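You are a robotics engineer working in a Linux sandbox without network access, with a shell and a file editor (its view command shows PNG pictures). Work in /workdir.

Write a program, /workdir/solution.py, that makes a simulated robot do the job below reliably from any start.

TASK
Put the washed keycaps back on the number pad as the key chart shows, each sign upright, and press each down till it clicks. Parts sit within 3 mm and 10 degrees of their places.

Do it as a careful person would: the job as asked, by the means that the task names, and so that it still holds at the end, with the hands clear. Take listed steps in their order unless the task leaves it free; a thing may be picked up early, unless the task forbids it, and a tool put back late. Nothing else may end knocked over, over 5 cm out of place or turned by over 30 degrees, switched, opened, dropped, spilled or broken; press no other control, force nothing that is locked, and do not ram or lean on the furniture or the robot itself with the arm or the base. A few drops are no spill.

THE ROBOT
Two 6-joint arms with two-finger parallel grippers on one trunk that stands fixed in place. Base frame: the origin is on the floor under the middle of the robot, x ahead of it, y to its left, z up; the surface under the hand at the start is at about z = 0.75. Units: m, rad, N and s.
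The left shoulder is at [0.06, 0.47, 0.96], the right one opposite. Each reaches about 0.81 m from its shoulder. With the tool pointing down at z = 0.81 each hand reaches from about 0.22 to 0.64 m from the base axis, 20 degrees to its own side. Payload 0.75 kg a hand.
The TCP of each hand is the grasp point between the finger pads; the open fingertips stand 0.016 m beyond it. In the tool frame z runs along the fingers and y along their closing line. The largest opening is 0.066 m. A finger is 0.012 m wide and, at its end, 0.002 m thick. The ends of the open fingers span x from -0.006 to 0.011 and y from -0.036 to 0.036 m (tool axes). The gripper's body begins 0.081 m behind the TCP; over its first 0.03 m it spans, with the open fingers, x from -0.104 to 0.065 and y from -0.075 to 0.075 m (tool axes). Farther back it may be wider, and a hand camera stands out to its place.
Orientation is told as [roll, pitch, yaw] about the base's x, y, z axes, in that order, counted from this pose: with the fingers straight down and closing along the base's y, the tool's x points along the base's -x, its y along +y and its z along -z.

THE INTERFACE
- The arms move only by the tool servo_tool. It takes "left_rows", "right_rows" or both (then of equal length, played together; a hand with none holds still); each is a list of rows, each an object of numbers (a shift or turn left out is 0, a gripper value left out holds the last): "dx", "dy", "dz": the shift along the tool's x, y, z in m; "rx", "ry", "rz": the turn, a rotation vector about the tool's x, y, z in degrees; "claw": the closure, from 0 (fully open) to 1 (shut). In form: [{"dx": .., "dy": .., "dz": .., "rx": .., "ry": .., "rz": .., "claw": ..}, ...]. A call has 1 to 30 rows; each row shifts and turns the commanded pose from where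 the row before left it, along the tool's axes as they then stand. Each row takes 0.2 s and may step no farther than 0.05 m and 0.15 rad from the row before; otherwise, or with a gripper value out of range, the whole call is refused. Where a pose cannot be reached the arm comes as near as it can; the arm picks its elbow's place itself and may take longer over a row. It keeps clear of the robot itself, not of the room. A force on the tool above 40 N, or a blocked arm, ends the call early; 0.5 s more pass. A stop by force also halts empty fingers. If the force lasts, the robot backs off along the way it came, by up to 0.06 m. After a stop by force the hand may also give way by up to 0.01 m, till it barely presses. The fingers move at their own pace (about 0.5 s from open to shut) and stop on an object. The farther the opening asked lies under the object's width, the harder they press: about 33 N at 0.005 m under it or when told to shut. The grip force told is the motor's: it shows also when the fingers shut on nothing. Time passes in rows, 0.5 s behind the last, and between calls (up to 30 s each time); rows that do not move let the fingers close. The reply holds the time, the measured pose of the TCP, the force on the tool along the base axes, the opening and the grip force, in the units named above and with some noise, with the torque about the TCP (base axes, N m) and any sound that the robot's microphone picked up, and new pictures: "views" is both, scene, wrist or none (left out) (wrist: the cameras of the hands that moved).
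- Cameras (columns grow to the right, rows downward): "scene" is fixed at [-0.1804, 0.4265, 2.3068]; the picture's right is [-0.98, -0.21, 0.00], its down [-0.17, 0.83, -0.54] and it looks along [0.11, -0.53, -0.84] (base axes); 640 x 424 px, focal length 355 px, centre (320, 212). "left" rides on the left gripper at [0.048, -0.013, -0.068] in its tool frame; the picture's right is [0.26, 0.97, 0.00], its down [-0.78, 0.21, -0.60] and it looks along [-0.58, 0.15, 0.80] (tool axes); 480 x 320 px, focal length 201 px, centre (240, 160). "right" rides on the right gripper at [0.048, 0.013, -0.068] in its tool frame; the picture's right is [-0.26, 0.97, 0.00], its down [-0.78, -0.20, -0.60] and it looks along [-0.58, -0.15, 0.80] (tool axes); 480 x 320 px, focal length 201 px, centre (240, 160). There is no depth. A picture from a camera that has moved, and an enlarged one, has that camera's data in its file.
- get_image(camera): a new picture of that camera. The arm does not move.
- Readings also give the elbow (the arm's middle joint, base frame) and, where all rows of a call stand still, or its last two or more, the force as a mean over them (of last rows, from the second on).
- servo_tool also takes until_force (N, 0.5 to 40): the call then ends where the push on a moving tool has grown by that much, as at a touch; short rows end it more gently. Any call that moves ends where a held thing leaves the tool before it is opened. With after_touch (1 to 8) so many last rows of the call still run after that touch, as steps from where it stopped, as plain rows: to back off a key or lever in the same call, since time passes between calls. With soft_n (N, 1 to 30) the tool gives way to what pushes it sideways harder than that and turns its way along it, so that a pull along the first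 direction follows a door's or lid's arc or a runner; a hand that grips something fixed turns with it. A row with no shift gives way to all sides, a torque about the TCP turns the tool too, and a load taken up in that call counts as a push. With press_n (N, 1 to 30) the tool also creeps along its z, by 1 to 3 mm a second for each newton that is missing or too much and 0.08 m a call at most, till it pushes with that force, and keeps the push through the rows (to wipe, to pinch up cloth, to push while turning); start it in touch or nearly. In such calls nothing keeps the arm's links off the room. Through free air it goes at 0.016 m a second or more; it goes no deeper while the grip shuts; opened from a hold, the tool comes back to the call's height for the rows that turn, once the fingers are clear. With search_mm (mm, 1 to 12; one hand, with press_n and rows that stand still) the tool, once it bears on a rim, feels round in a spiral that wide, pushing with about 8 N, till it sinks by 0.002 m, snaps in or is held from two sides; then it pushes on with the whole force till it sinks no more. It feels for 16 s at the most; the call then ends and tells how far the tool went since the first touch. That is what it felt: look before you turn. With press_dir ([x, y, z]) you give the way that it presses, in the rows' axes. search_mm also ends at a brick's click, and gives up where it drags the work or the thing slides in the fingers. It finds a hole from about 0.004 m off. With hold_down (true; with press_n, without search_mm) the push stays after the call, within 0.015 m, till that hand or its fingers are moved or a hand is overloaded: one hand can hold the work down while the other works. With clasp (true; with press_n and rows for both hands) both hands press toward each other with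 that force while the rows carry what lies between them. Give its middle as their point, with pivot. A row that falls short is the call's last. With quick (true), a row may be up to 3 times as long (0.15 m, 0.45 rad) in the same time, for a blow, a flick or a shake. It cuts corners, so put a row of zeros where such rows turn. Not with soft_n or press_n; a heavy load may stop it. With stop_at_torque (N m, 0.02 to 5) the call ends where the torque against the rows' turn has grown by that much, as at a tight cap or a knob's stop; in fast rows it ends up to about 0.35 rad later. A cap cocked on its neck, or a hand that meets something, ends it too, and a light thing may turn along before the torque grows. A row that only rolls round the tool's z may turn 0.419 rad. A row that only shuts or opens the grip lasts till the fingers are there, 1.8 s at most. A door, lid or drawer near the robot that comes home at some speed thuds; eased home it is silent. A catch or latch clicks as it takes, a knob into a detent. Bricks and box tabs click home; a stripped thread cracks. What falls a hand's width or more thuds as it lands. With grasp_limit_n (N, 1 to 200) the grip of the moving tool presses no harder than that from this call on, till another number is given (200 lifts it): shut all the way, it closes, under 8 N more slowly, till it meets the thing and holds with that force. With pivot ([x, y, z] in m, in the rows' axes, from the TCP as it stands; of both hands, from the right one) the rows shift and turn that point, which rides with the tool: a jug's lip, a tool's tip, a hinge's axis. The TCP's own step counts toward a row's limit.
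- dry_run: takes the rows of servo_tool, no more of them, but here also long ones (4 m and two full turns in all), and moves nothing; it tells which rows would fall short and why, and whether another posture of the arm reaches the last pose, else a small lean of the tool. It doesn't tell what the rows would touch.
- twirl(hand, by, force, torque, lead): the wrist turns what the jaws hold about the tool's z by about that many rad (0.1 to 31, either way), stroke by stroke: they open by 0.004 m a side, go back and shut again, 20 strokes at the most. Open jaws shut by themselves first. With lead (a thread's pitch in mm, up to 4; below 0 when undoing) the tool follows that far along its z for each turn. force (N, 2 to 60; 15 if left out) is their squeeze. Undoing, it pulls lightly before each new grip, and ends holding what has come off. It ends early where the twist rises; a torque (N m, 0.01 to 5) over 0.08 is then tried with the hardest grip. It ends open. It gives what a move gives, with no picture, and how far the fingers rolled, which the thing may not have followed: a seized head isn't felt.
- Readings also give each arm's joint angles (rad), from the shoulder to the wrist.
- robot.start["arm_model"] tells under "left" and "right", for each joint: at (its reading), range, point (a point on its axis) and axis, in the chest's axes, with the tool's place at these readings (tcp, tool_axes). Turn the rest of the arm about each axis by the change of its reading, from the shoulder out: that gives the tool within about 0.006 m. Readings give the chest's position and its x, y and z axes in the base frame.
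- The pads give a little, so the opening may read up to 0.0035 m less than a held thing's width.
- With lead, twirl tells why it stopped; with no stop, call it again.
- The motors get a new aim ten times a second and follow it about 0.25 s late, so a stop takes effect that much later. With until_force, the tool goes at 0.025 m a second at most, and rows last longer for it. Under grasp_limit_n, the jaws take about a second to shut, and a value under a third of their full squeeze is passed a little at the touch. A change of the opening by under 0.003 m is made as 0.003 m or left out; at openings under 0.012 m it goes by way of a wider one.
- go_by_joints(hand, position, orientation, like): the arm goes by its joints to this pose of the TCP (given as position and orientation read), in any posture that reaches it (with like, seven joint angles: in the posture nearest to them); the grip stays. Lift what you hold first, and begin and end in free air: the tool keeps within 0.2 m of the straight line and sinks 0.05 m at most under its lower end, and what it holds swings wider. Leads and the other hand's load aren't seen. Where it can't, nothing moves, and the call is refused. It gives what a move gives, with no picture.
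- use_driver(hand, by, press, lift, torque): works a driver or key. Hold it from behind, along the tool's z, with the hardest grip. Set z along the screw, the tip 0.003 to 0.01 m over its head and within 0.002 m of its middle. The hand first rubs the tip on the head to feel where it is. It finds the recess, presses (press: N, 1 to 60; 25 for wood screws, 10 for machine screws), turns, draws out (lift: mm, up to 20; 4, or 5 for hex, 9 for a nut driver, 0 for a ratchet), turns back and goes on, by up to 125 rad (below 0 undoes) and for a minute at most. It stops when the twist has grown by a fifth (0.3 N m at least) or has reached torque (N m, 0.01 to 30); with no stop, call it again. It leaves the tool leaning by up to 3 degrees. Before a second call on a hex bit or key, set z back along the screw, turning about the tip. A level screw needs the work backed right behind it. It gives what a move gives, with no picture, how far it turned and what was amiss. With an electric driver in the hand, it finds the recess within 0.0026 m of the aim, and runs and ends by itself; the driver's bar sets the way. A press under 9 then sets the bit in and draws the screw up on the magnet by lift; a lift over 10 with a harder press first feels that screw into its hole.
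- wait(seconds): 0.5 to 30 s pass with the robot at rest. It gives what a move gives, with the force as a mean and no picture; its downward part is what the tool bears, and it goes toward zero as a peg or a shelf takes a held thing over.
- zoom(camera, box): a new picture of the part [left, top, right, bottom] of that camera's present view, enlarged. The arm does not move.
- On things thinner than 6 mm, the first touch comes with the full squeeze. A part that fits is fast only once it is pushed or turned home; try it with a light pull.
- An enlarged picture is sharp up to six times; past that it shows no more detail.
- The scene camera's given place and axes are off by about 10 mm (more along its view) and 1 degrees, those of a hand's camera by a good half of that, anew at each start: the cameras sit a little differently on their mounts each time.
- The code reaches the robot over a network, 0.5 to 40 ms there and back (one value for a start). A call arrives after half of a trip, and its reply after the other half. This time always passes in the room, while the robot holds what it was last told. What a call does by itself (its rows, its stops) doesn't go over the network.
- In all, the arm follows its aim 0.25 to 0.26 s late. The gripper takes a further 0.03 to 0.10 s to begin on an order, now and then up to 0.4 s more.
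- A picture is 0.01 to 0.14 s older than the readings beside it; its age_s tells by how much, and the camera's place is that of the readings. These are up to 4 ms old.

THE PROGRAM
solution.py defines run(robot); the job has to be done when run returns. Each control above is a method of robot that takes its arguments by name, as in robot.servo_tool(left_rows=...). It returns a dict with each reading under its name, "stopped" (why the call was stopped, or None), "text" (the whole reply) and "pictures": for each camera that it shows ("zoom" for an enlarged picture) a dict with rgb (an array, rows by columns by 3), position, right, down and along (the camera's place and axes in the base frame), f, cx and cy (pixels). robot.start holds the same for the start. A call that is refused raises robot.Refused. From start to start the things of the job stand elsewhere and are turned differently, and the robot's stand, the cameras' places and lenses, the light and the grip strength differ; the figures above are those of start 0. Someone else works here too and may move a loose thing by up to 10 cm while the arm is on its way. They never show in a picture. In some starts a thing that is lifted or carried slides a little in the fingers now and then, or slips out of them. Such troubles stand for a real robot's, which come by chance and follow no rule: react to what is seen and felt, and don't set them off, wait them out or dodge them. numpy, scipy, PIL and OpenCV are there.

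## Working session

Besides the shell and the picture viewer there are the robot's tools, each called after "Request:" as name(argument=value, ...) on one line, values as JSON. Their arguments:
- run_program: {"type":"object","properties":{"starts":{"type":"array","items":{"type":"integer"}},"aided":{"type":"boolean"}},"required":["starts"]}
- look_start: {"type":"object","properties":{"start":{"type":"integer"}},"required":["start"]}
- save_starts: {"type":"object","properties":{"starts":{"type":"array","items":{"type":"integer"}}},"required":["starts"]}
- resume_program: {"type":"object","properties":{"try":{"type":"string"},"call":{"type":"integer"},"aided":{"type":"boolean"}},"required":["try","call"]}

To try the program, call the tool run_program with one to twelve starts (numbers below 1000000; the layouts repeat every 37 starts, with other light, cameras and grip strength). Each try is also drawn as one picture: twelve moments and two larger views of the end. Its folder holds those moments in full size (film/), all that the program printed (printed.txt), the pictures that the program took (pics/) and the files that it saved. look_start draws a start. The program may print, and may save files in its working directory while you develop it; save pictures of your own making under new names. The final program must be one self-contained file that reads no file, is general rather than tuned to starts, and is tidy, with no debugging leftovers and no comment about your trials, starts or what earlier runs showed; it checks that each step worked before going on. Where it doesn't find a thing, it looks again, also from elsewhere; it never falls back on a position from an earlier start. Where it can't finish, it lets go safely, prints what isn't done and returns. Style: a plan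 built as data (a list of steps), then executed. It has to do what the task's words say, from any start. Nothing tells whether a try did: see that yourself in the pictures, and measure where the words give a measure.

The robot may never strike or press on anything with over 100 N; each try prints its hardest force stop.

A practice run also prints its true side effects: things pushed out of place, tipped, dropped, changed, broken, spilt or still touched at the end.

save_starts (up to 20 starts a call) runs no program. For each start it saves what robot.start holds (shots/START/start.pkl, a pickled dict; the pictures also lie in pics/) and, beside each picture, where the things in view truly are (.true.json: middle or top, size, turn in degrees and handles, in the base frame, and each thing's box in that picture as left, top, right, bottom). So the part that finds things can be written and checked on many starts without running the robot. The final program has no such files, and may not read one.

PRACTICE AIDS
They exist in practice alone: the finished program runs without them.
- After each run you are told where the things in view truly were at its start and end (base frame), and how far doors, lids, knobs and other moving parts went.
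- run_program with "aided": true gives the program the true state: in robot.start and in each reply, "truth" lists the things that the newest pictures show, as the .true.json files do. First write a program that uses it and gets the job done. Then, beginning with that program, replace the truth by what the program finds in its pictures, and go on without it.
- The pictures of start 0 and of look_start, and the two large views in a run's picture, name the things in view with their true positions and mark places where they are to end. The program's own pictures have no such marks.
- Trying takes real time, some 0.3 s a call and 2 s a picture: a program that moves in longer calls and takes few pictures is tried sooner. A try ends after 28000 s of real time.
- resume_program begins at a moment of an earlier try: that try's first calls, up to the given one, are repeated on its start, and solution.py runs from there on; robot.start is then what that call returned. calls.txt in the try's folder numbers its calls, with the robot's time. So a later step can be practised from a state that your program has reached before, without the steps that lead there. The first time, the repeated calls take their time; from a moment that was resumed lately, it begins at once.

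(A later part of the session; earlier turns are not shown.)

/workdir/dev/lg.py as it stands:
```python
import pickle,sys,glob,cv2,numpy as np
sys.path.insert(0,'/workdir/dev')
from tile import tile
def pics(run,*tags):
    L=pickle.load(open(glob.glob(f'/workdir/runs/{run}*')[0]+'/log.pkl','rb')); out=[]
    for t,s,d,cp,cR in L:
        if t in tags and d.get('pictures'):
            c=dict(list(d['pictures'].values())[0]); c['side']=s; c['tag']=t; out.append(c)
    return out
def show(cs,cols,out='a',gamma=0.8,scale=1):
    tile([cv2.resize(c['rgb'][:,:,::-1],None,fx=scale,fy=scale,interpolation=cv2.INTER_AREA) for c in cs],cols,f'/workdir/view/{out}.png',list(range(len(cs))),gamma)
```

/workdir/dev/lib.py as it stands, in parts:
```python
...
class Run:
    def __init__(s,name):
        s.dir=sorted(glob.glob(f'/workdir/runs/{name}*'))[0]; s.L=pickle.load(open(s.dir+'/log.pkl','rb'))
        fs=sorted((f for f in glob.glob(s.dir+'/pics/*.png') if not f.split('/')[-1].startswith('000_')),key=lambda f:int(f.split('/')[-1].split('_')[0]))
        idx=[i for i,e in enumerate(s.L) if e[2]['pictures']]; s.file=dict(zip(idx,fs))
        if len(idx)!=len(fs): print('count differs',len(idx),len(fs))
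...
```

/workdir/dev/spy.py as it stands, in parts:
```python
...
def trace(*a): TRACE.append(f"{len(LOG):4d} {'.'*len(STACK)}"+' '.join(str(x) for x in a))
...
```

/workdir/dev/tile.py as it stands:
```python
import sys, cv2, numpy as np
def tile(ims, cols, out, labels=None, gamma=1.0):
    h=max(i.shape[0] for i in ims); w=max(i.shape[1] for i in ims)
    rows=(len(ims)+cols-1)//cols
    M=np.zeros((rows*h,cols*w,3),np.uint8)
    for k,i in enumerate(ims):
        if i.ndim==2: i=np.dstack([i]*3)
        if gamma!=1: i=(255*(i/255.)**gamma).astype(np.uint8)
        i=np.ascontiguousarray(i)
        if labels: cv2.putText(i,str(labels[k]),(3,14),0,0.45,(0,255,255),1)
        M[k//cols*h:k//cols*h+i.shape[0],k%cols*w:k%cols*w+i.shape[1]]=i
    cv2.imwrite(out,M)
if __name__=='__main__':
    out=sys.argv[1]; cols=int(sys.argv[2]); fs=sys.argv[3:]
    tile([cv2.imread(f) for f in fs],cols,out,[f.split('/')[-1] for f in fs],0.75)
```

Request:
run_program(starts=[4,5,9,14,17,18,19,20,24,28,30,35], aided=true)

```text
start 4: the program ran to its end; ended at 1095 s after 852 calls; force stops 0; side effects: none; picture: runs/015_start4/film.png
truly, at the start (base frame, m): number pad middle [0.499, -0.021, 0.768], turned 78.0 degrees; keycap middle [0.383, 0.252, 0.764], turned 12.0 degrees; keycap middle [0.558, -0.243, 0.764], turned -69.0 degrees; keycap middle [0.343, 0.308, 0.764], turned -71.0 degrees; keycap middle [0.559, 0.316, 0.764], turned -158.0 degrees; keycap middle [0.455, 0.145, 0.764], turned -88.0 degrees; keycap middle [0.471, -0.159, 0.764], turned -84.0 degrees; keycap middle [0.371, 0.138, 0.764], turned -99.0 degrees; long keycap middle [0.552, 0.143, 0.764], turned -107.0 degrees; keycap middle [0.454, 0.316, 0.764], turned -81.0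 degrees; keycap middle [0.496, 0.255, 0.764], turned 150.0 degrees; keycap middle [0.454, -0.364, 0.764], turned -165.0 degrees; keycap middle [0.385, -0.368, 0.764], turned 171.0 degrees; keycap middle [0.562, -0.33, 0.764], turned -105.0 degrees; keycap middle [0.437, -0.257, 0.764], turned 14.0 degrees; long keycap middle [0.317, -0.234, 0.764], turned -107.0 degrees
truly, at the end (base frame, m): number pad middle [0.5, -0.021, 0.768], turned 78.0 degrees; keycap middle [0.434, -0.058, 0.782], turned 78.0 degrees; keycap middle [0.44, -0.026, 0.782], turned 78.0 degrees; keycap middle [0.447, 0.007, 0.782], turned 79.0 degrees; keycap middle [0.454, 0.039, 0.782], turned 79.0 degrees; keycap middle [0.466, -0.065, 0.782], turned 78.0 degrees; keycap middle [0.473, -0.032, 0.782], turned 78.0 degrees; keycap middle [0.479, 0.0, 0.782], turned 79.0 degrees; long keycap middle [0.502, 0.029, 0.782], turned 79.0 degrees; keycap middle [0.498, -0.071, 0.782], turned 78.0 degrees; keycap middle [0.505, -0.039, 0.782], turned 79.0 degrees; keycap middle [0.512, -0.007, 0.782], turned 81.0 degrees; keycap middle [0.531, -0.078, 0.782], turned 78.0 degrees; keycap middle [0.537, -0.046, 0.782], turned 78.0 degrees; keycap middle [0.544, -0.013, 0.782], turned 79.0 degrees; long keycap middle [0.567, 0.016, 0.782], turned 78.0 degrees
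216 seat/thread/see_pad Setback: the number pad is not where it was.
245 seat/thread/see_pad Setback: the number pad is not where it was.
402 seat/pick/descend Setback: the fingers have met something on their way down.
506 seat/pick/descend Setback: the fingers have met something on their way down.
763 seat/thread/see_pad Setback: the number pad is not where it was.
793 seat/thread/see_pad Setback: the number pad is not where it was.
821 seat/thread/see_pad Setback: the number pad is not where it was.
Not done: cap DEL is not on its stem.

start 5: the program ran to its end; ended at 1168 s after 970 calls; force stops 0; side effects: none; picture: runs/015_start5/film.png
truly, at the start (base frame, m): number pad middle [0.495, -0.01, 0.768], turned -90.0 degrees; keycap middle [0.372, 0.228, 0.764], turned -92.0 degrees; keycap middle [0.544, -0.241, 0.764], turned -10.0 degrees; keycap middle [0.377, 0.306, 0.764], turned -70.0 degrees; keycap middle [0.573, 0.293, 0.764], turned 25.0 degrees; keycap middle [0.459, 0.145, 0.764], turned -89.0 degrees; keycap middle [0.492, -0.162, 0.764], turned 97.0 degrees; keycap middle [0.375, 0.14, 0.764], turned -100.0 degrees; long keycap middle [0.556, 0.142, 0.764], turned -108.0 degrees; keycap middle [0.461, 0.316, 0.764], turned -82.0 degrees; keycap middle [0.463, 0.228, 0.764], turned -110.0 degrees; keycap middle [0.461, -0.334, 0.764], turned -99.0 degrees; keycap middle [0.375, -0.335, 0.764], turned -76.0 degrees; keycap middle [0.555, -0.289, 0.764], turned -155.0 degrees; keycap middle [0.441, -0.252, 0.764], turned -76.0 degrees; long keycap middle [0.276, -0.188, 0.762], turned 171.0 degrees
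truly, at the end (base frame, m): number pad middle [0.502, -0.008, 0.768], turned -91.0 degrees; keycap middle [0.561, 0.04, 0.782], turned -92.0 degrees; keycap middle [0.56, 0.007, 0.782], turned -92.0 degrees; keycap middle [0.56, -0.026, 0.782], turned -93.0 degrees; keycap middle [0.559, -0.059, 0.782], turned -92.0 degrees; keycap middle [0.528, 0.04, 0.782], turned -92.0 degrees; keycap middle [0.527, 0.007, 0.782], turned -92.0 degrees; keycap middle [0.527, -0.026, 0.782], turned -91.0 degrees; long keycap middle [0.509, -0.058, 0.782], turned -91.0 degrees; keycap middle [0.495, 0.041, 0.782], turned -92.0 degrees; keycap middle [0.494, 0.008, 0.782], turned -91.0 degrees; keycap middle [0.494, -0.025, 0.782], turned -92.0 degrees; keycap middle [0.462, 0.042, 0.782], turned -92.0 degrees; keycap middle [0.462, 0.009, 0.782], turned -91.0 degrees; keycap middle [0.461, -0.024, 0.782], turned -92.0 degrees; long keycap middle [0.443, -0.056, 0.782], turned -91.0 degrees
658 seat/thread/see_pad Setback: the number pad is not where it was.
721 check Setback: these caps do not look right: NUM.
775 press/see_pad Setback: the number pad is not where it was.
786 press/see_pad Setback: the number pad is not where it was.
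796 press/see_pad Setback: the number pad is not where it was.
806 press/see_pad Setback: the number pad is not where it was.
816 press/see_pad Setback: the number pad is not where it was.
832 check Setback: these caps do not look right: NUM.
871 check Setback: these caps do not look right: NUM.
909 check Setback: these caps do not look right: NUM.
969 check Setback: these caps do not look right: NUM 8.
Not done: cap NUM is not pressed home; cap 8 is not pressed home.

start 9: the program ran to its end; ended at 953 s after 791 calls; force stops 0; side effects: none; picture: runs/015_start9/film.png
truly, at the start (base frame, m): number pad middle [0.495, -0.06, 0.768], turned -90.0 degrees; keycap middle [0.372, 0.178, 0.764], turned -92.0 degrees; keycap middle [0.556, -0.295, 0.764], turned -70.0 degrees; keycap middle [0.377, 0.256, 0.764], turned -70.0 degrees; keycap middle [0.551, 0.263, 0.764], turned -86.0 degrees; keycap middle [0.459, 0.095, 0.764], turned -89.0 degrees; keycap middle [0.43, -0.168, 0.764], turned 73.0 degrees; keycap middle [0.375, 0.09, 0.764], turned -100.0 degrees; long keycap middle [0.556, 0.092, 0.764], turned -108.0 degrees; keycap middle [0.461, 0.266, 0.764], turned -82.0 degrees; keycap middle [0.48, 0.192, 0.764], turned -40.0 degrees; keycap middle [0.461, -0.384, 0.764], turned -99.0 degrees; keycap middle [0.277, -0.369, 0.762], turned -1.0 degrees; keycap middle [0.558, -0.382, 0.764], turned -106.0 degrees; keycap middle [0.395, -0.275, 0.764], turned 107.0 degrees; long keycap middle [0.328, -0.301, 0.764], turned -125.0 degrees
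truly, at the end (base frame, m): number pad middle [0.492, -0.062, 0.768], turned -90.0 degrees; keycap middle [0.55, -0.013, 0.782], turned -91.0 degrees; keycap middle [0.55, -0.046, 0.782], turned -90.0 degrees; keycap middle [0.55, -0.079, 0.782], turned -90.0 degrees; keycap middle [0.55, -0.112, 0.782], turned -91.0 degrees; keycap middle [0.517, -0.013, 0.782], turned -90.0 degrees; keycap middle [0.517, -0.046, 0.782], turned -90.0 degrees; keycap middle [0.517, -0.079, 0.782], turned -91.0 degrees; long keycap middle [0.501, -0.112, 0.782], turned -90.0 degrees; keycap middle [0.484, -0.013, 0.782], turned -89.0 degrees; keycap middle [0.484, -0.046, 0.782], turned -91.0 degrees; keycap middle [0.484, -0.079, 0.782], turned -90.0 degrees; keycap middle [0.451, -0.013, 0.782], turned -91.0 degrees; keycap middle [0.451, -0.046, 0.782], turned -89.0 degrees; keycap middle [0.451, -0.079, 0.782], turned -90.0 degrees; long keycap middle [0.435, -0.112, 0.782], turned -90.0 degrees
544 shift/pick Setback: cap 0 is not where it was.
688 check Setback: these caps do not look right: NUM.
713 check Setback: these caps do not look right: NUM.
739 check Setback: these caps do not look right: NUM.
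764 check Setback: these caps do not look right: NUM.
790 check Setback: these caps do not look right: NUM.
Not done: cap NUM is not pressed home.

start 14: the program ran to its end; ended at 925 s after 772 calls; force stops 0; side effects: none; picture: runs/015_start14/film.png
truly, at the start (base frame, m): number pad middle [0.51, -0.016, 0.768], turned -125.0 degrees; keycap middle [0.372, 0.228, 0.764], turned -92.0 degrees; keycap middle [0.556, -0.245, 0.764], turned -70.0 degrees; keycap middle [0.304, 0.283, 0.764], turned 2.0 degrees; keycap middle [0.551, 0.313, 0.764], turned -85.0 degrees; keycap middle [0.459, 0.145, 0.764], turned -89.0 degrees; keycap middle [0.497, -0.164, 0.764], turned -19.0 degrees; keycap middle [0.375, 0.14, 0.764], turned -100.0 degrees; long keycap middle [0.556, 0.142, 0.764], turned -108.0 degrees; keycap middle [0.461, 0.316, 0.764], turned -82.0 degrees; keycap middle [0.463, 0.229, 0.764], turned -110.0 degrees; keycap middle [0.461, -0.334, 0.764], turned -99.0 degrees; keycap middle [0.375, -0.335, 0.764], turned -76.0 degrees; keycap middle [0.584, -0.326, 0.764], turned 44.0 degrees; keycap middle [0.465, -0.245, 0.764], turned -75.0 degrees; long keycap middle [0.308, -0.22, 0.764], turned 165.0 degrees
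truly, at the end (base frame, m): number pad middle [0.511, -0.021, 0.768], turned -126.0 degrees; keycap middle [0.587, -0.015, 0.782], turned -126.0 degrees; keycap middle [0.568, -0.042, 0.782], turned -126.0 degrees; keycap middle [0.548, -0.068, 0.782], turned -126.0 degrees; keycap middle [0.529, -0.095, 0.782], turned -126.0 degrees; keycap middle [0.561, 0.004, 0.782], turned -127.0 degrees; keycap middle [0.541, -0.022, 0.782], turned -126.0 degrees; keycap middle [0.522, -0.049, 0.782], turned -126.0 degrees; long keycap middle [0.489, -0.066, 0.782], turned -125.0 degrees; keycap middle [0.534, 0.024, 0.782], turned -126.0 degrees; keycap middle [0.514, -0.003, 0.782], turned -126.0 degrees; keycap middle [0.495, -0.029, 0.782], turned -126.0 degrees; keycap middle [0.507, 0.043, 0.782], turned -126.0 degrees; keycap middle [0.488, 0.017, 0.782], turned -126.0 degrees; keycap middle [0.468, -0.01, 0.782], turned -126.0 degrees; long keycap middle [0.436, -0.027, 0.782], turned -126.0 degrees
678 check Setback: these caps do not look right: NUM.
688 press/see_pad Setback: the number pad is not where it was.
695 press/see_pad Setback: the number pad is not where it was.
703 press/see_pad Setback: the number pad is not where it was.
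711 press/see_pad Setback: the number pad is not where it was.
718 press/see_pad Setback: the number pad is not where it was.
730 check Setback: these caps do not look right: NUM.
744 check Setback: these caps do not look right: NUM.
757 check Setback: these caps do not look right: NUM.
771 check Setback: these caps do not look right: NUM.
Not done: cap NUM is not pressed home.

start 17: the program ran to its end; ended at 890 s after 722 calls; force stops 0; side effects: none; picture: runs/015_start17/film.png
truly, at the start (base frame, m): number pad middle [0.445, -0.06, 0.768], turned -90.0 degrees; keycap middle [0.322, 0.178, 0.764], turned -92.0 degrees; keycap middle [0.506, -0.295, 0.764], turned -70.0 degrees; keycap middle [0.327, 0.256, 0.764], turned -70.0 degrees; keycap middle [0.501, 0.263, 0.764], turned -86.0 degrees; keycap middle [0.409, 0.095, 0.764], turned -89.0 degrees; keycap middle [0.373, -0.168, 0.764], turned 176.0 degrees; keycap middle [0.325, 0.09, 0.764], turned -100.0 degrees; long keycap middle [0.506, 0.092, 0.764], turned -108.0 degrees; keycap middle [0.411, 0.266, 0.764], turned -82.0 degrees; keycap middle [0.413, 0.179, 0.764], turned -110.0 degrees; keycap middle [0.411, -0.384, 0.764], turned -99.0 degrees; keycap middle [0.232, -0.405, 0.763], turned -32.0 degrees; keycap middle [0.544, -0.361, 0.764], turned 25.0 degrees; keycap middle [0.364, -0.295, 0.764], turned 1.0 degrees; long keycap middle [0.28, -0.306, 0.764], turned 122.0 degrees
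truly, at the end (base frame, m): number pad middle [0.445, -0.066, 0.768], turned -90.0 degrees; keycap middle [0.503, -0.017, 0.782], turned -90.0 degrees; keycap middle [0.503, -0.05, 0.782], turned -90.0 degrees; keycap middle [0.503, -0.083, 0.782], turned -91.0 degrees; keycap middle [0.503, -0.116, 0.782], turned -91.0 degrees; keycap middle [0.47, -0.017, 0.782], turned -90.0 degrees; keycap middle [0.47, -0.05, 0.782], turned -90.0 degrees; keycap middle [0.47, -0.083, 0.782], turned -90.0 degrees; long keycap middle [0.453, -0.116, 0.782], turned -90.0 degrees; keycap middle [0.437, -0.017, 0.782], turned -90.0 degrees; keycap middle [0.437, -0.05, 0.782], turned -90.0 degrees; keycap middle [0.437, -0.083, 0.782], turned -90.0 degrees; keycap middle [0.232, -0.404, 0.763], turned -29.0 degrees; keycap middle [0.404, -0.05, 0.782], turned -88.0 degrees; keycap middle [0.404, -0.083, 0.782], turned -88.0 degrees; long keycap middle [0.387, -0.116, 0.782], turned -90.0 degrees
111 shift/pick Setback: cap 1 is not where it was.
115 shift Setback: cap 1 cannot be reached.
294 shift/pick Setback: cap 9 is not where it was.
324 seat/thread Setback: cap 9 sits askew in the hand.
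666 shift Setback: cap 1 cannot be reached.
670 shift Setback: cap 1 cannot be reached.
677 shift Setback: cap 1 cannot be reached.
Not done: cap 1 is not on its stem.

start 18: the program ran to its end; ended at 860 s after 715 calls; force stops 0; side effects: none; picture: runs/015_start18/film.png
truly, at the start (base frame, m): number pad middle [0.445, -0.06, 0.768], turned -90.0 degrees; keycap middle [0.322, 0.178, 0.764], turned -92.0 degrees; keycap middle [0.506, -0.295, 0.764], turned -70.0 degrees; keycap middle [0.327, 0.256, 0.764], turned -70.0 degrees; keycap middle [0.552, 0.229, 0.764], turned 164.0 degrees; keycap middle [0.409, 0.095, 0.764], turned -89.0 degrees; keycap middle [0.347, -0.163, 0.764], turned 99.0 degrees; keycap middle [0.325, 0.09, 0.764], turned -100.0 degrees; long keycap middle [0.506, 0.092, 0.764], turned -108.0 degrees; keycap middle [0.411, 0.266, 0.764], turned -82.0 degrees; keycap middle [0.413, 0.179, 0.764], turned -110.0 degrees; keycap middle [0.411, -0.384, 0.764], turned -99.0 degrees; keycap middle [0.274, -0.436, 0.764], turned -79.0 degrees; keycap middle [0.536, -0.361, 0.764], turned -73.0 degrees; keycap middle [0.382, -0.297, 0.764], turned 35.0 degrees; long keycap middle [0.232, -0.293, 0.763], turned -157.0 degrees
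truly, at the end (base frame, m): number pad middle [0.438, -0.057, 0.768], turned -89.0 degrees; keycap middle [0.495, -0.006, 0.782], turned -89.0 degrees; keycap middle [0.495, -0.039, 0.782], turned -89.0 degrees; keycap middle [0.496, -0.072, 0.782], turned -90.0 degrees; keycap middle [0.496, -0.105, 0.782], turned -90.0 degrees; keycap middle [0.462, -0.007, 0.782], turned -89.0 degrees; keycap middle [0.462, -0.04, 0.782], turned -90.0 degrees; keycap middle [0.463, -0.073, 0.782], turned -90.0 degrees; long keycap middle [0.447, -0.106, 0.782], turned -89.0 degrees; keycap middle [0.429, -0.007, 0.782], turned -90.0 degrees; keycap middle [0.429, -0.04, 0.782], turned -90.0 degrees; keycap middle [0.43, -0.073, 0.782], turned -89.0 degrees; keycap middle [0.396, -0.008, 0.782], turned -89.0 degrees; keycap middle [0.396, -0.041, 0.782], turned -89.0 degrees; keycap middle [0.397, -0.073, 0.782], turned -88.0 degrees; long keycap middle [0.381, -0.107, 0.782], turned -90.0 degrees
410 shift/pick Setback: cap + is not where it was.
684 check Setback: these caps do not look right: NUM.
All caps are on their stems and pressed home.

start 19: the program ran to its end; ended at 835 s after 688 calls; force stops 0; side effects: none; picture: runs/015_start19/film.png
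truly, at the start (base frame, m): number pad middle [0.545, 0.09, 0.768], turned -90.0 degrees; keycap middle [0.422, 0.328, 0.764], turned -92.0 degrees; keycap middle [0.606, -0.145, 0.764], turned -70.0 degrees; keycap middle [0.375, 0.388, 0.764], turned -145.0 degrees; keycap middle [0.601, 0.413, 0.764], turned -85.0 degrees; keycap middle [0.509, 0.245, 0.764], turned -89.0 degrees; keycap middle [0.575, -0.055, 0.764], turned -71.0 degrees; keycap middle [0.425, 0.24, 0.764], turned -100.0 degrees; long keycap middle [0.606, 0.242, 0.764], turned -108.0 degrees; keycap middle [0.511, 0.416, 0.764], turned -82.0 degrees; keycap middle [0.513, 0.329, 0.764], turned -110.0 degrees; keycap middle [0.541, -0.229, 0.764], turned 173.0 degrees; keycap middle [0.331, -0.251, 0.763], turned 93.0 degrees; keycap middle [0.646, -0.212, 0.764], turned 66.0 degrees; keycap middle [0.515, -0.145, 0.764], turned -75.0 degrees; long keycap middle [0.338, -0.14, 0.764], turned 161.0 degrees
truly, at the end (base frame, m): number pad middle [0.543, 0.094, 0.768], turned -91.0 degrees; keycap middle [0.602, 0.143, 0.782], turned -91.0 degrees; keycap middle [0.601, 0.11, 0.782], turned -91.0 degrees; keycap middle [0.601, 0.077, 0.782], turned -91.0 degrees; keycap middle [0.601, 0.044, 0.782], turned -91.0 degrees; keycap middle [0.569, 0.144, 0.782], turned -91.0 degrees; keycap middle [0.568, 0.111, 0.782], turned -91.0 degrees; keycap middle [0.568, 0.078, 0.782], turned -91.0 degrees; long keycap middle [0.551, 0.045, 0.782], turned -91.0 degrees; keycap middle [0.536, 0.144, 0.782], turned -91.0 degrees; keycap middle [0.535, 0.111, 0.782], turned -91.0 degrees; keycap middle [0.535, 0.078, 0.782], turned -91.0 degrees; keycap middle [0.503, 0.144, 0.782], turned -91.0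 degrees; keycap middle [0.502, 0.111, 0.782], turned -91.0 degrees; keycap middle [0.502, 0.078, 0.782], turned -91.0 degrees; long keycap middle [0.485, 0.045, 0.782], turned -91.0 degrees
536 shift/pick/descend Setback: the fingers have met something on their way down.
All caps are on their stems and pressed home.

start 20: the program ran to its end; ended at 883 s after 694 calls; force stops 0; side effects: none; picture: runs/015_start20/film.png
truly, at the start (base frame, m): number pad middle [0.511, -0.02, 0.768], turned 65.0 degrees; keycap middle [0.372, 0.228, 0.764], turned -92.0 degrees; keycap middle [0.546, -0.246, 0.764], turned -20.0 degrees; keycap middle [0.309, 0.282, 0.764], turned -10.0 degrees; keycap middle [0.596, 0.297, 0.764], turned 131.0 degrees; keycap middle [0.459, 0.145, 0.764], turned -89.0 degrees; keycap middle [0.516, -0.199, 0.764], turned 95.0 degrees; keycap middle [0.375, 0.14, 0.764], turned -100.0 degrees; long keycap middle [0.556, 0.142, 0.764], turned -108.0 degrees; keycap middle [0.461, 0.316, 0.764], turned -82.0 degrees; keycap middle [0.463, 0.228, 0.764], turned -110.0 degrees; keycap middle [0.39, -0.353, 0.764], turned -44.0 degrees; keycap middle [0.558, -0.332, 0.764], turned -106.0 degrees; keycap middle [0.465, -0.246, 0.764], turned -75.0 degrees; long keycap middle [0.373, -0.244, 0.764], turned -104.0 degrees; long keycap middle [0.554, 0.221, 0.764], turned -71.0 degrees
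truly, at the end (base frame, m): number pad middle [0.509, -0.026, 0.768], turned 65.0 degrees; keycap middle [0.436, -0.046, 0.782], turned 64.0 degrees; keycap middle [0.45, -0.016, 0.782], turned 64.0 degrees; keycap middle [0.464, 0.014, 0.782], turned 65.0 degrees; keycap middle [0.478, 0.044, 0.782], turned 65.0 degrees; keycap middle [0.465, -0.06, 0.782], turned 64.0 degrees; keycap middle [0.494, 0.0, 0.782], turned 65.0 degrees; long keycap middle [0.523, 0.023, 0.782], turned 64.0 degrees; keycap middle [0.495, -0.074, 0.782], turned 65.0 degrees; keycap middle [0.509, -0.044, 0.782], turned 64.0 degrees; keycap middle [0.523, -0.014, 0.782], turned 65.0 degrees; keycap middle [0.525, -0.088, 0.782], turned 64.0 degrees; long keycap middle [0.582, -0.005, 0.782], turned 65.0 degrees; long keycap middle [0.562, -0.087, 0.782], turned 64.0 degrees; keycap middle [0.583, -0.042, 0.782], turned 65.0 degrees; blue parts board middle [0.455, -0.01, 0.753], turned -90.0 degrees
478 seat/thread Setback: cap x sits askew in the hand.
All caps are on their stems and pressed home.

start 24: the program ran to its end; ended at 1018 s after 863 calls; force stops 0; side effects: none; picture: runs/015_start24/film.png
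truly, at the start (base frame, m): number pad middle [0.56, 0.097, 0.768], turned 73.0 degrees; keycap middle [0.422, 0.328, 0.764], turned -92.0 degrees; keycap middle [0.582, -0.131, 0.764], turned 38.0 degrees; keycap middle [0.364, 0.381, 0.764], turned -91.0 degrees; keycap middle [0.639, 0.405, 0.764], turned -71.0 degrees; keycap middle [0.509, 0.245, 0.764], turned -89.0 degrees; keycap middle [0.549, -0.066, 0.764], turned 127.0 degrees; keycap middle [0.425, 0.24, 0.764], turned -100.0 degrees; long keycap middle [0.606, 0.242, 0.764], turned -108.0 degrees; keycap middle [0.506, 0.422, 0.764], turned 51.0 degrees; keycap middle [0.514, 0.328, 0.764], turned -110.0 degrees; keycap middle [0.511, -0.234, 0.764], turned -99.0 degrees; keycap middle [0.343, -0.198, 0.764], turned 10.0 degrees; keycap middle [0.608, -0.232, 0.764], turned -106.0 degrees; keycap middle [0.515, -0.146, 0.764], turned -75.0 degrees; long keycap middle [0.392, -0.112, 0.764], turned 52.0 degrees
truly, at the end (base frame, m): number pad middle [0.561, 0.103, 0.768], turned 72.0 degrees; keycap middle [0.491, 0.074, 0.782], turned 73.0 degrees; keycap middle [0.501, 0.105, 0.782], turned 73.0 degrees; keycap middle [0.511, 0.137, 0.782], turned 73.0 degrees; keycap middle [0.521, 0.168, 0.782], turned 72.0 degrees; keycap middle [0.522, 0.064, 0.782], turned 72.0 degrees; keycap middle [0.532, 0.095, 0.782], turned 73.0 degrees; keycap middle [0.542, 0.127, 0.782], turned 72.0 degrees; long keycap middle [0.568, 0.153, 0.782], turned 72.0 degrees; keycap middle [0.554, 0.054, 0.782], turned 72.0 degrees; keycap middle [0.564, 0.085, 0.782], turned 72.0 degrees; keycap middle [0.574, 0.117, 0.782], turned 73.0 degrees; keycap middle [0.585, 0.044, 0.782], turned 73.0 degrees; keycap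 middle [0.595, 0.075, 0.782], turned 72.0 degrees; keycap middle [0.605, 0.107, 0.782], turned 73.0 degrees; long keycap middle [0.631, 0.133, 0.782], turned 72.0 degrees
119 clear_way/shift/pick Setback: cap NUM is not where it was.
743 check Setback: these caps do not look right: DEL.
772 check Setback: these caps do not look right: DEL.
801 check Setback: these caps do not look right: DEL.
832 check Setback: these caps do not look right: DEL.
862 check Setback: these caps do not look right: DEL.
Not done: cap DEL is not pressed home.

start 28: the program ran to its end; ended at 1092 s after 995 calls; force stops 0; side effects: none; picture: runs/015_start28/film.png
truly, at the start (base frame, m): number pad middle [0.495, -0.06, 0.768], turned -90.0 degrees; keycap middle [0.408, 0.222, 0.764], turned 150.0 degrees; keycap middle [0.556, -0.295, 0.764], turned -70.0 degrees; keycap middle [0.319, 0.251, 0.764], turned 155.0 degrees; keycap middle [0.632, 0.243, 0.762], turned 9.0 degrees; keycap middle [0.459, 0.095, 0.764], turned -89.0 degrees; keycap middle [0.447, -0.215, 0.764], turned -43.0 degrees; keycap middle [0.375, 0.09, 0.764], turned -100.0 degrees; long keycap middle [0.556, 0.092, 0.764], turned -108.0 degrees; keycap middle [0.461, 0.266, 0.764], turned -82.0 degrees; keycap middle [0.499, 0.193, 0.764], turned -62.0 degrees; keycap middle [0.461, -0.384, 0.764], turned -99.0 degrees; keycap middle [0.375, -0.385, 0.764], turned -76.0 degrees; keycap middle [0.558, -0.382, 0.764], turned -106.0 degrees; keycap middle [0.465, -0.296, 0.764], turned -75.0 degrees; long keycap middle [0.373, -0.294, 0.764], turned -104.0 degrees
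truly, at the end (base frame, m): number pad middle [0.491, -0.059, 0.768], turned -89.0 degrees; keycap middle [0.549, -0.009, 0.782], turned -90.0 degrees; keycap middle [0.549, -0.042, 0.782], turned -90.0 degrees; keycap middle [0.55, -0.075, 0.782], turned -90.0 degrees; keycap middle [0.459, -0.283, 0.764], turned -90.0 degrees; keycap middle [0.516, -0.009, 0.782], turned -90.0 degrees; keycap middle [0.516, -0.042, 0.782], turned -90.0 degrees; keycap middle [0.517, -0.075, 0.782], turned -88.0 degrees; long keycap middle [0.5, -0.109, 0.782], turned -89.0 degrees; keycap middle [0.483, -0.01, 0.782], turned -90.0 degrees; keycap middle [0.483, -0.043, 0.782], turned -89.0 degrees; keycap middle [0.484, -0.076, 0.782], turned -90.0 degrees; keycap middle [0.45, -0.01, 0.782], turned -91.0 degrees; keycap middle [0.45, -0.043, 0.782], turned -89.0 degrees; keycap middle [0.451, -0.076, 0.782], turned -89.0 degrees; long keycap middle [0.434, -0.109, 0.782], turned -89.0 degrees
658 seat/thread/see_pad Setback: the number pad is not where it was.
688 seat/thread/see_pad Setback: the number pad is not where it was.
718 seat/thread/see_pad Setback: the number pad is not where it was.
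750 seat/thread/see_pad Setback: the number pad is not where it was.
781 seat/thread/see_pad Setback: the number pad is not where it was.
813 check Setback: these caps do not look right: NUM.
858 check Setback: these caps do not look right: NUM.
944 check Setback: these caps do not look right: NUM.
969 check Setback: these caps do not look right: NUM.
994 check Setback: these caps do not look right: NUM.
Not done: cap NUM is not pressed home; cap - is not on its stem.

start 30: the program ran to its end; ended at 1066 s after 943 calls; force stops 0; side effects: none; picture: runs/015_start30/film.png
truly, at the start (base frame, m): number pad middle [0.495, -0.11, 0.768], turned -90.0 degrees; keycap middle [0.372, 0.128, 0.764], turned -92.0 degrees; keycap middle [0.545, -0.329, 0.764], turned 13.0 degrees; keycap middle [0.376, 0.206, 0.764], turned -70.0 degrees; keycap middle [0.551, 0.213, 0.764], turned -85.0 degrees; keycap middle [0.459, 0.045, 0.764], turned -89.0 degrees; keycap middle [0.47, -0.26, 0.764], turned -85.0 degrees; keycap middle [0.375, 0.04, 0.764], turned -100.0 degrees; long keycap middle [0.556, 0.042, 0.764], turned -108.0 degrees; keycap middle [0.461, 0.216, 0.764], turned -82.0 degrees; keycap middle [0.463, 0.129, 0.764], turned -110.0 degrees; keycap middle [0.461, -0.434, 0.764], turned -99.0 degrees; keycap middle [0.28, -0.395, 0.762], turned -73.0 degrees; keycap middle [0.558, -0.432, 0.764], turned -106.0 degrees; keycap middle [0.446, -0.354, 0.764], turned 130.0 degrees; long keycap middle [0.373, -0.344, 0.764], turned -104.0 degrees
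truly, at the end (base frame, m): number pad middle [0.483, -0.104, 0.768], turned -90.0 degrees; keycap middle [0.541, -0.055, 0.782], turned -90.0 degrees; keycap middle [0.541, -0.088, 0.782], turned -90.0 degrees; keycap middle [0.541, -0.121, 0.782], turned -90.0 degrees; keycap middle [0.47, -0.284, 0.764], turned -89.0 degrees; keycap middle [0.508, -0.055, 0.782], turned -90.0 degrees; keycap middle [0.508, -0.088, 0.782], turned -90.0 degrees; keycap middle [0.508, -0.121, 0.782], turned -91.0 degrees; long keycap middle [0.491, -0.154, 0.782], turned -90.0 degrees; keycap middle [0.475, -0.055, 0.782], turned -90.0 degrees; keycap middle [0.475, -0.088, 0.782], turned -89.0 degrees; keycap middle [0.475, -0.121, 0.782], turned -90.0 degrees; keycap middle [0.442, -0.088, 0.782], turned -90.0 degrees; keycap middle [0.442, -0.121, 0.782], turned -90.0 degrees; long keycap middle [0.425, -0.154, 0.782], turned -90.0 degrees; long keycap middle [0.409, -0.071, 0.782], turned -90.0 degrees
380 seat/thread/see_pad Setback: the number pad is not where it was.
422 seat/thread/see_pad Setback: the number pad is not where it was.
673 seat/thread/see_pad Setback: the number pad is not where it was.
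705 seat/thread/see_pad Setback: the number pad is not where it was.
739 seat/thread/see_pad Setback: the number pad is not where it was.
780 seat/thread/see_pad Setback: the number pad is not where it was.
827 seat/thread/see_pad Setback: the number pad is not where it was.
882 seat/thread/see_pad Setback: the number pad is not where it was.
Not done: cap - is not on its stem.

start 35: the program ran to its end; ended at 964 s after 812 calls; force stops 0; side effects: none; picture: runs/015_start35/film.png
truly, at the start (base frame, m): number pad middle [0.545, 0.04, 0.768], turned -90.0 degrees; keycap middle [0.422, 0.278, 0.764], turned -92.0 degrees; keycap middle [0.571, -0.188, 0.764], turned 19.0 degrees; keycap middle [0.427, 0.356, 0.764], turned -70.0 degrees; keycap middle [0.618, 0.357, 0.764], turned -96.0 degrees; keycap middle [0.509, 0.195, 0.764], turned -89.0 degrees; keycap middle [0.52, -0.11, 0.764], turned -85.0 degrees; keycap middle [0.425, 0.19, 0.764], turned -100.0 degrees; long keycap middle [0.606, 0.192, 0.764], turned -108.0 degrees; keycap middle [0.511, 0.366, 0.764], turned -82.0 degrees; keycap middle [0.513, 0.278, 0.764], turned -110.0 degrees; keycap middle [0.511, -0.284, 0.764], turned -99.0 degrees; keycap middle [0.465, -0.296, 0.764], turned 168.0 degrees; keycap middle [0.608, -0.282, 0.764], turned -106.0 degrees; keycap middle [0.515, -0.196, 0.764], turned -75.0 degrees; long keycap middle [0.333, -0.192, 0.764], turned -67.0 degrees
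truly, at the end (base frame, m): number pad middle [0.548, 0.043, 0.768], turned -90.0 degrees; keycap middle [0.606, 0.092, 0.782], turned -90.0 degrees; keycap middle [0.606, 0.059, 0.782], turned -90.0 degrees; keycap middle [0.606, 0.026, 0.782], turned -90.0 degrees; keycap middle [0.606, -0.007, 0.782], turned -91.0 degrees; keycap middle [0.573, 0.092, 0.782], turned -90.0 degrees; keycap middle [0.573, 0.059, 0.782], turned -91.0 degrees; keycap middle [0.573, 0.026, 0.782], turned -90.0 degrees; long keycap middle [0.556, -0.007, 0.782], turned -90.0 degrees; keycap middle [0.54, 0.092, 0.782], turned -90.0 degrees; keycap middle [0.54, 0.059, 0.782], turned -90.0 degrees; keycap middle [0.54, 0.026, 0.782], turned -91.0 degrees; keycap middle [0.507, 0.093, 0.782], turned -90.0 degrees; keycap middle [0.507, 0.06, 0.782], turned -90.0 degrees; keycap middle [0.507, 0.027, 0.782], turned -90.0 degrees; long keycap middle [0.49, -0.006, 0.782], turned -90.0 degrees
163 slide/see_pad Setback: the number pad is not where it was.
202 slide Setback: the number pad has not come along.
All caps are on their stems and pressed home.
```

```bash
cd /workdir
python3 - <<'E'
import sys; sys.path.insert(0,'dev')
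from lib import *
fs=[]
for s,ids in ((4,(215,244,762)),(28,(657,)),(30,(379,672)),(5,(657,774)),(35,(162,))):
    R=Run(f'015_start{s}/'); fs+=[(s,R,i) for i in ids]
tile([cv2.imread(r.file[i]) for s,r,i in fs],3,'view/a.png',[f'{s}:{i} {r.L[i][0]}' for s,r,i in fs],.8)
fs=[]
for s,ids in ((9,range(680,688)),(24,range(736,743)),(14,range(672,678))):
    R=Run(f'015_start{s}/'); fs+=[(s,R,i) for i in ids if i in R.file and R.L[i][0]=='check']
tile([cv2.imread(r.file[i]) for s,r,i in fs],3,'view/b.png',[f'{s}:{i} {r.L[i][0]}' for s,r,i in fs],.8)
E
```

```text
Traceback (most recent call last):
  File "<stdin>", line 5, in <module>
  File "/workdir/dev/lib.py", line 17, in __init__
    s.dir=sorted(glob.glob(f'/workdir/runs/{name}*'))[0]; s.L=pickle.load(open(s.dir+'/log.pkl','rb'))
                                                                          ~~~~^^^^^^^^^^^^^^^^^^^^^^^
NotADirectoryError: [Errno 20] Not a directory: '/workdir/runs/015_start4/calls.txt/log.pkl'
```

View /workdir/view/a.png

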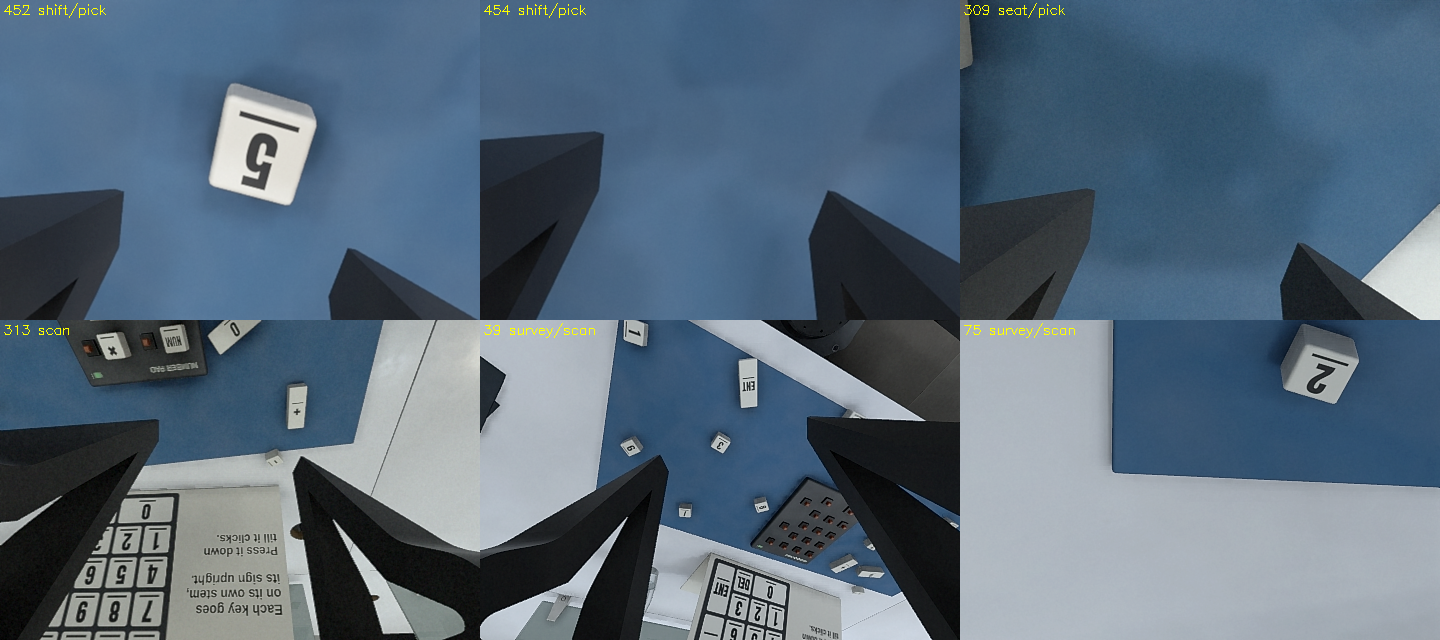

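View /workdir/view/b.png

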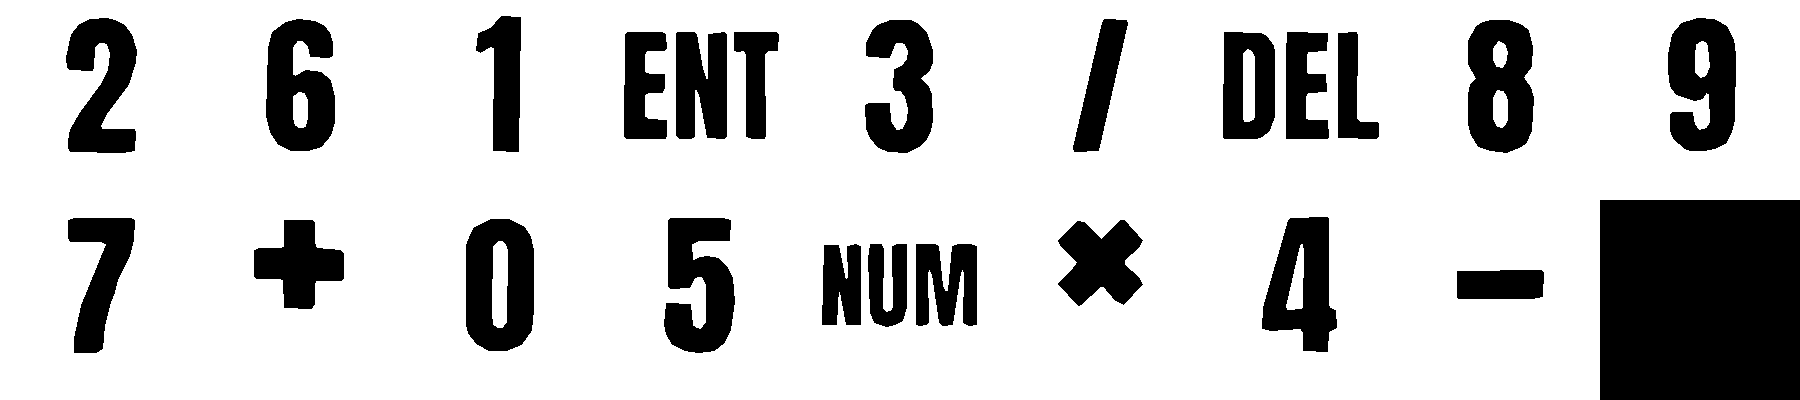

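```bash
cd /workdir; sed -i "s#s.dir=sorted(glob.glob(f'/workdir/runs/{name}\*'))\[0\]#s.dir=f'/workdir/runs/{name}_start{start}'#; s#def __init__(s,name):#def __init__(s,name,start):#" dev/lib.py
cat > dev/sh.py <<'E'
from lib import *
# usage: sh.py run start:i,i,a-b ... [c=cols]
run=sys.argv[1]; fs=[]; cols=3
for a in sys.argv[2:]:
    if a.startswith('c='): cols=int(a[2:]); continue
    s,ids=a.split(':'); R=Run(run,s)
    for t in ids.split(','):
        lo,hi=(t.split('-')*2)[:2] if '-' in t else (t,t)
        fs+=[(s,R,i) for i in range(int(lo),int(hi)+1) if i in R.file]
tile([cv2.imread(r.file[i]) for s,r,i in fs],cols,'/workdir/view/a.png',[f'{s}:{i} {r.L[i][0]}' for s,r,i in fs],.8); print(len(fs))
E
python3 dev/sh.py 015 4:215,244,762 28:657 30:379 5:657,774 35:162 9:687 24:742 14:677 9:685
```

```text
12
```

View /workdir/view/a.png

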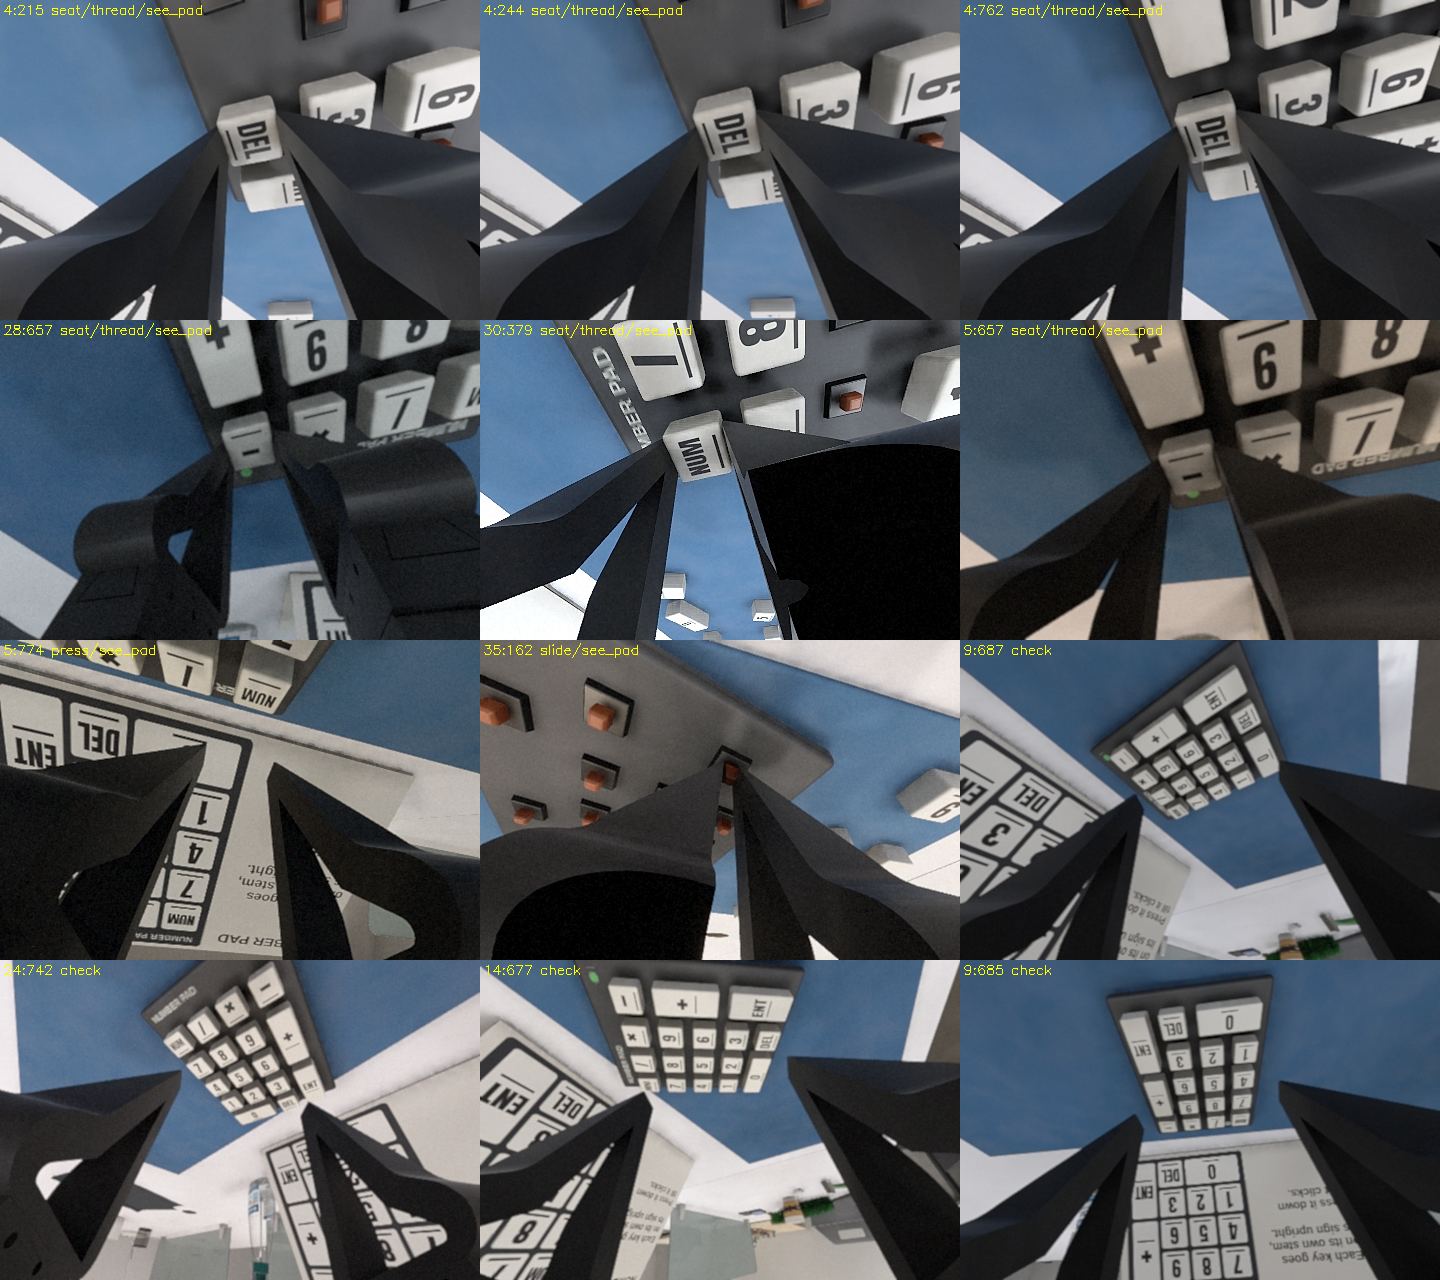

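```bash
cd /workdir; cat > dev/tr.sh <<'E'
#!/bin/bash
# tr.sh run start lo hi
awk -v a=$3 -v b=$4 '$1>=a && $1<=b' /workdir/runs/$1_start$2/trace.txt | cut -c1-${5:-170}
E
chmod +x dev/tr.sh; dev/tr.sh 015 35 145 225 | grep -v -E "caps|scan"; echo; dev/tr.sh 015 4 392 402;  dev/tr.sh 015 4 497 506; dev/tr.sh 015 19 528 536; echo; dev/tr.sh 015 17 108 115;  grep -o "'1': '<[^>]*>" runs/015_start17/trace.txt; dev/tr.sh 015 17 310 324; dev/tr.sh 015 20 470 478
```

```text
 154 slide <444,235,777,y-91,t0>
 156 .pad [-2.8  0.4 -1.  -0.1 -0.3  0. ] 
 158 .pad [-0.2 -0.1 -0.1  0.   0.  -0. ] 
 159 .desc [ 0.1  0.9 -0.2 -0.2 -0.2 -0.1] 0.552
 161 .pad [-0.5  0.   0.3  0.5 -0.1 -0.2] 
 163 ..SETBACK the number pad is not where it was
 166 find_pad
 176 clear_way
 186 slide <444,235,777,y-91,t0>
 188 .pad [-2.7 -1.3 -0.6  0.3 -0.4 -0.2] 
 190 .pad [ 0.2 -0.2  0.1 -0.  -0.1 -0. ] 
 191 .desc [-0.8  0.   0.1  0.1 -0.3 -0. ] 0.45
 193 .pad [-0.3 -0.  -0.5 -0.5 -0.2  0.1] 
 195 .pad [ -0.5  -3.1  -0.4   0.7   0.9 -10.8] 
 197 .pad [-0.2 -3.1 -0.3 -0.5 -0.1 -9.2] 
 202 .pad [ 0.4 -2.9  0.3 -0.1  0.  -9.4] 
 202 .SETBACK the number pad has not come along
 202 find_pad

 394 seat 7
 395 .pick r 7 <0,0,8,y0,t0>
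 402 ...SETBACK the fingers have met something on their way down
 498 seat NUM
 499 .pick r NUM <0,0,8,y0,t0>
 506 ...SETBACK the fingers have met something on their way down
 529 shift /
 530 .pick r / <-0,-5,7,y90,t25>
 536 ...SETBACK the fingers have met something on their way down

 109 .pad [ 0.3  0.7 -0.2  0.2  0.3  0. ] 
 109 shift 1
 109 .pick r 1 <5,-0,7,y180,t25>
 111 ..SETBACK cap 1 is not where it was
 111 find_pad
 113 scan [ 232. -411.  772.]
 115 caps 17 missing []
 115 shift 1
 115 .SETBACK cap 1 cannot be reached
 115 find_pad
'1': '<229,-411,772,y-30,t0>
 312 caps 10 missing []
 312 seat 9
 313 .pick r 9 <0,0,8,y0,t0>
 319 ..desc [ 2.3 -1.1  6.1  1.   0.6 -0.8] 0.571
 321 .thread r 5
 324 ..held [-2.9  0.2  8.2 -1.6 -0.3 -0.3] 0.0214
 324 ..SETBACK cap 9 sits askew in the hand
 474 ..desc [-1.8 -0.9  1.1  0.1 -0.6  0.2] 0.52
 476 .thread r 2
 478 ..held [-2.  -0.   6.8  1.4 -1.4  0.3] 0.0213
 478 ..SETBACK cap x sits askew in the hand
```

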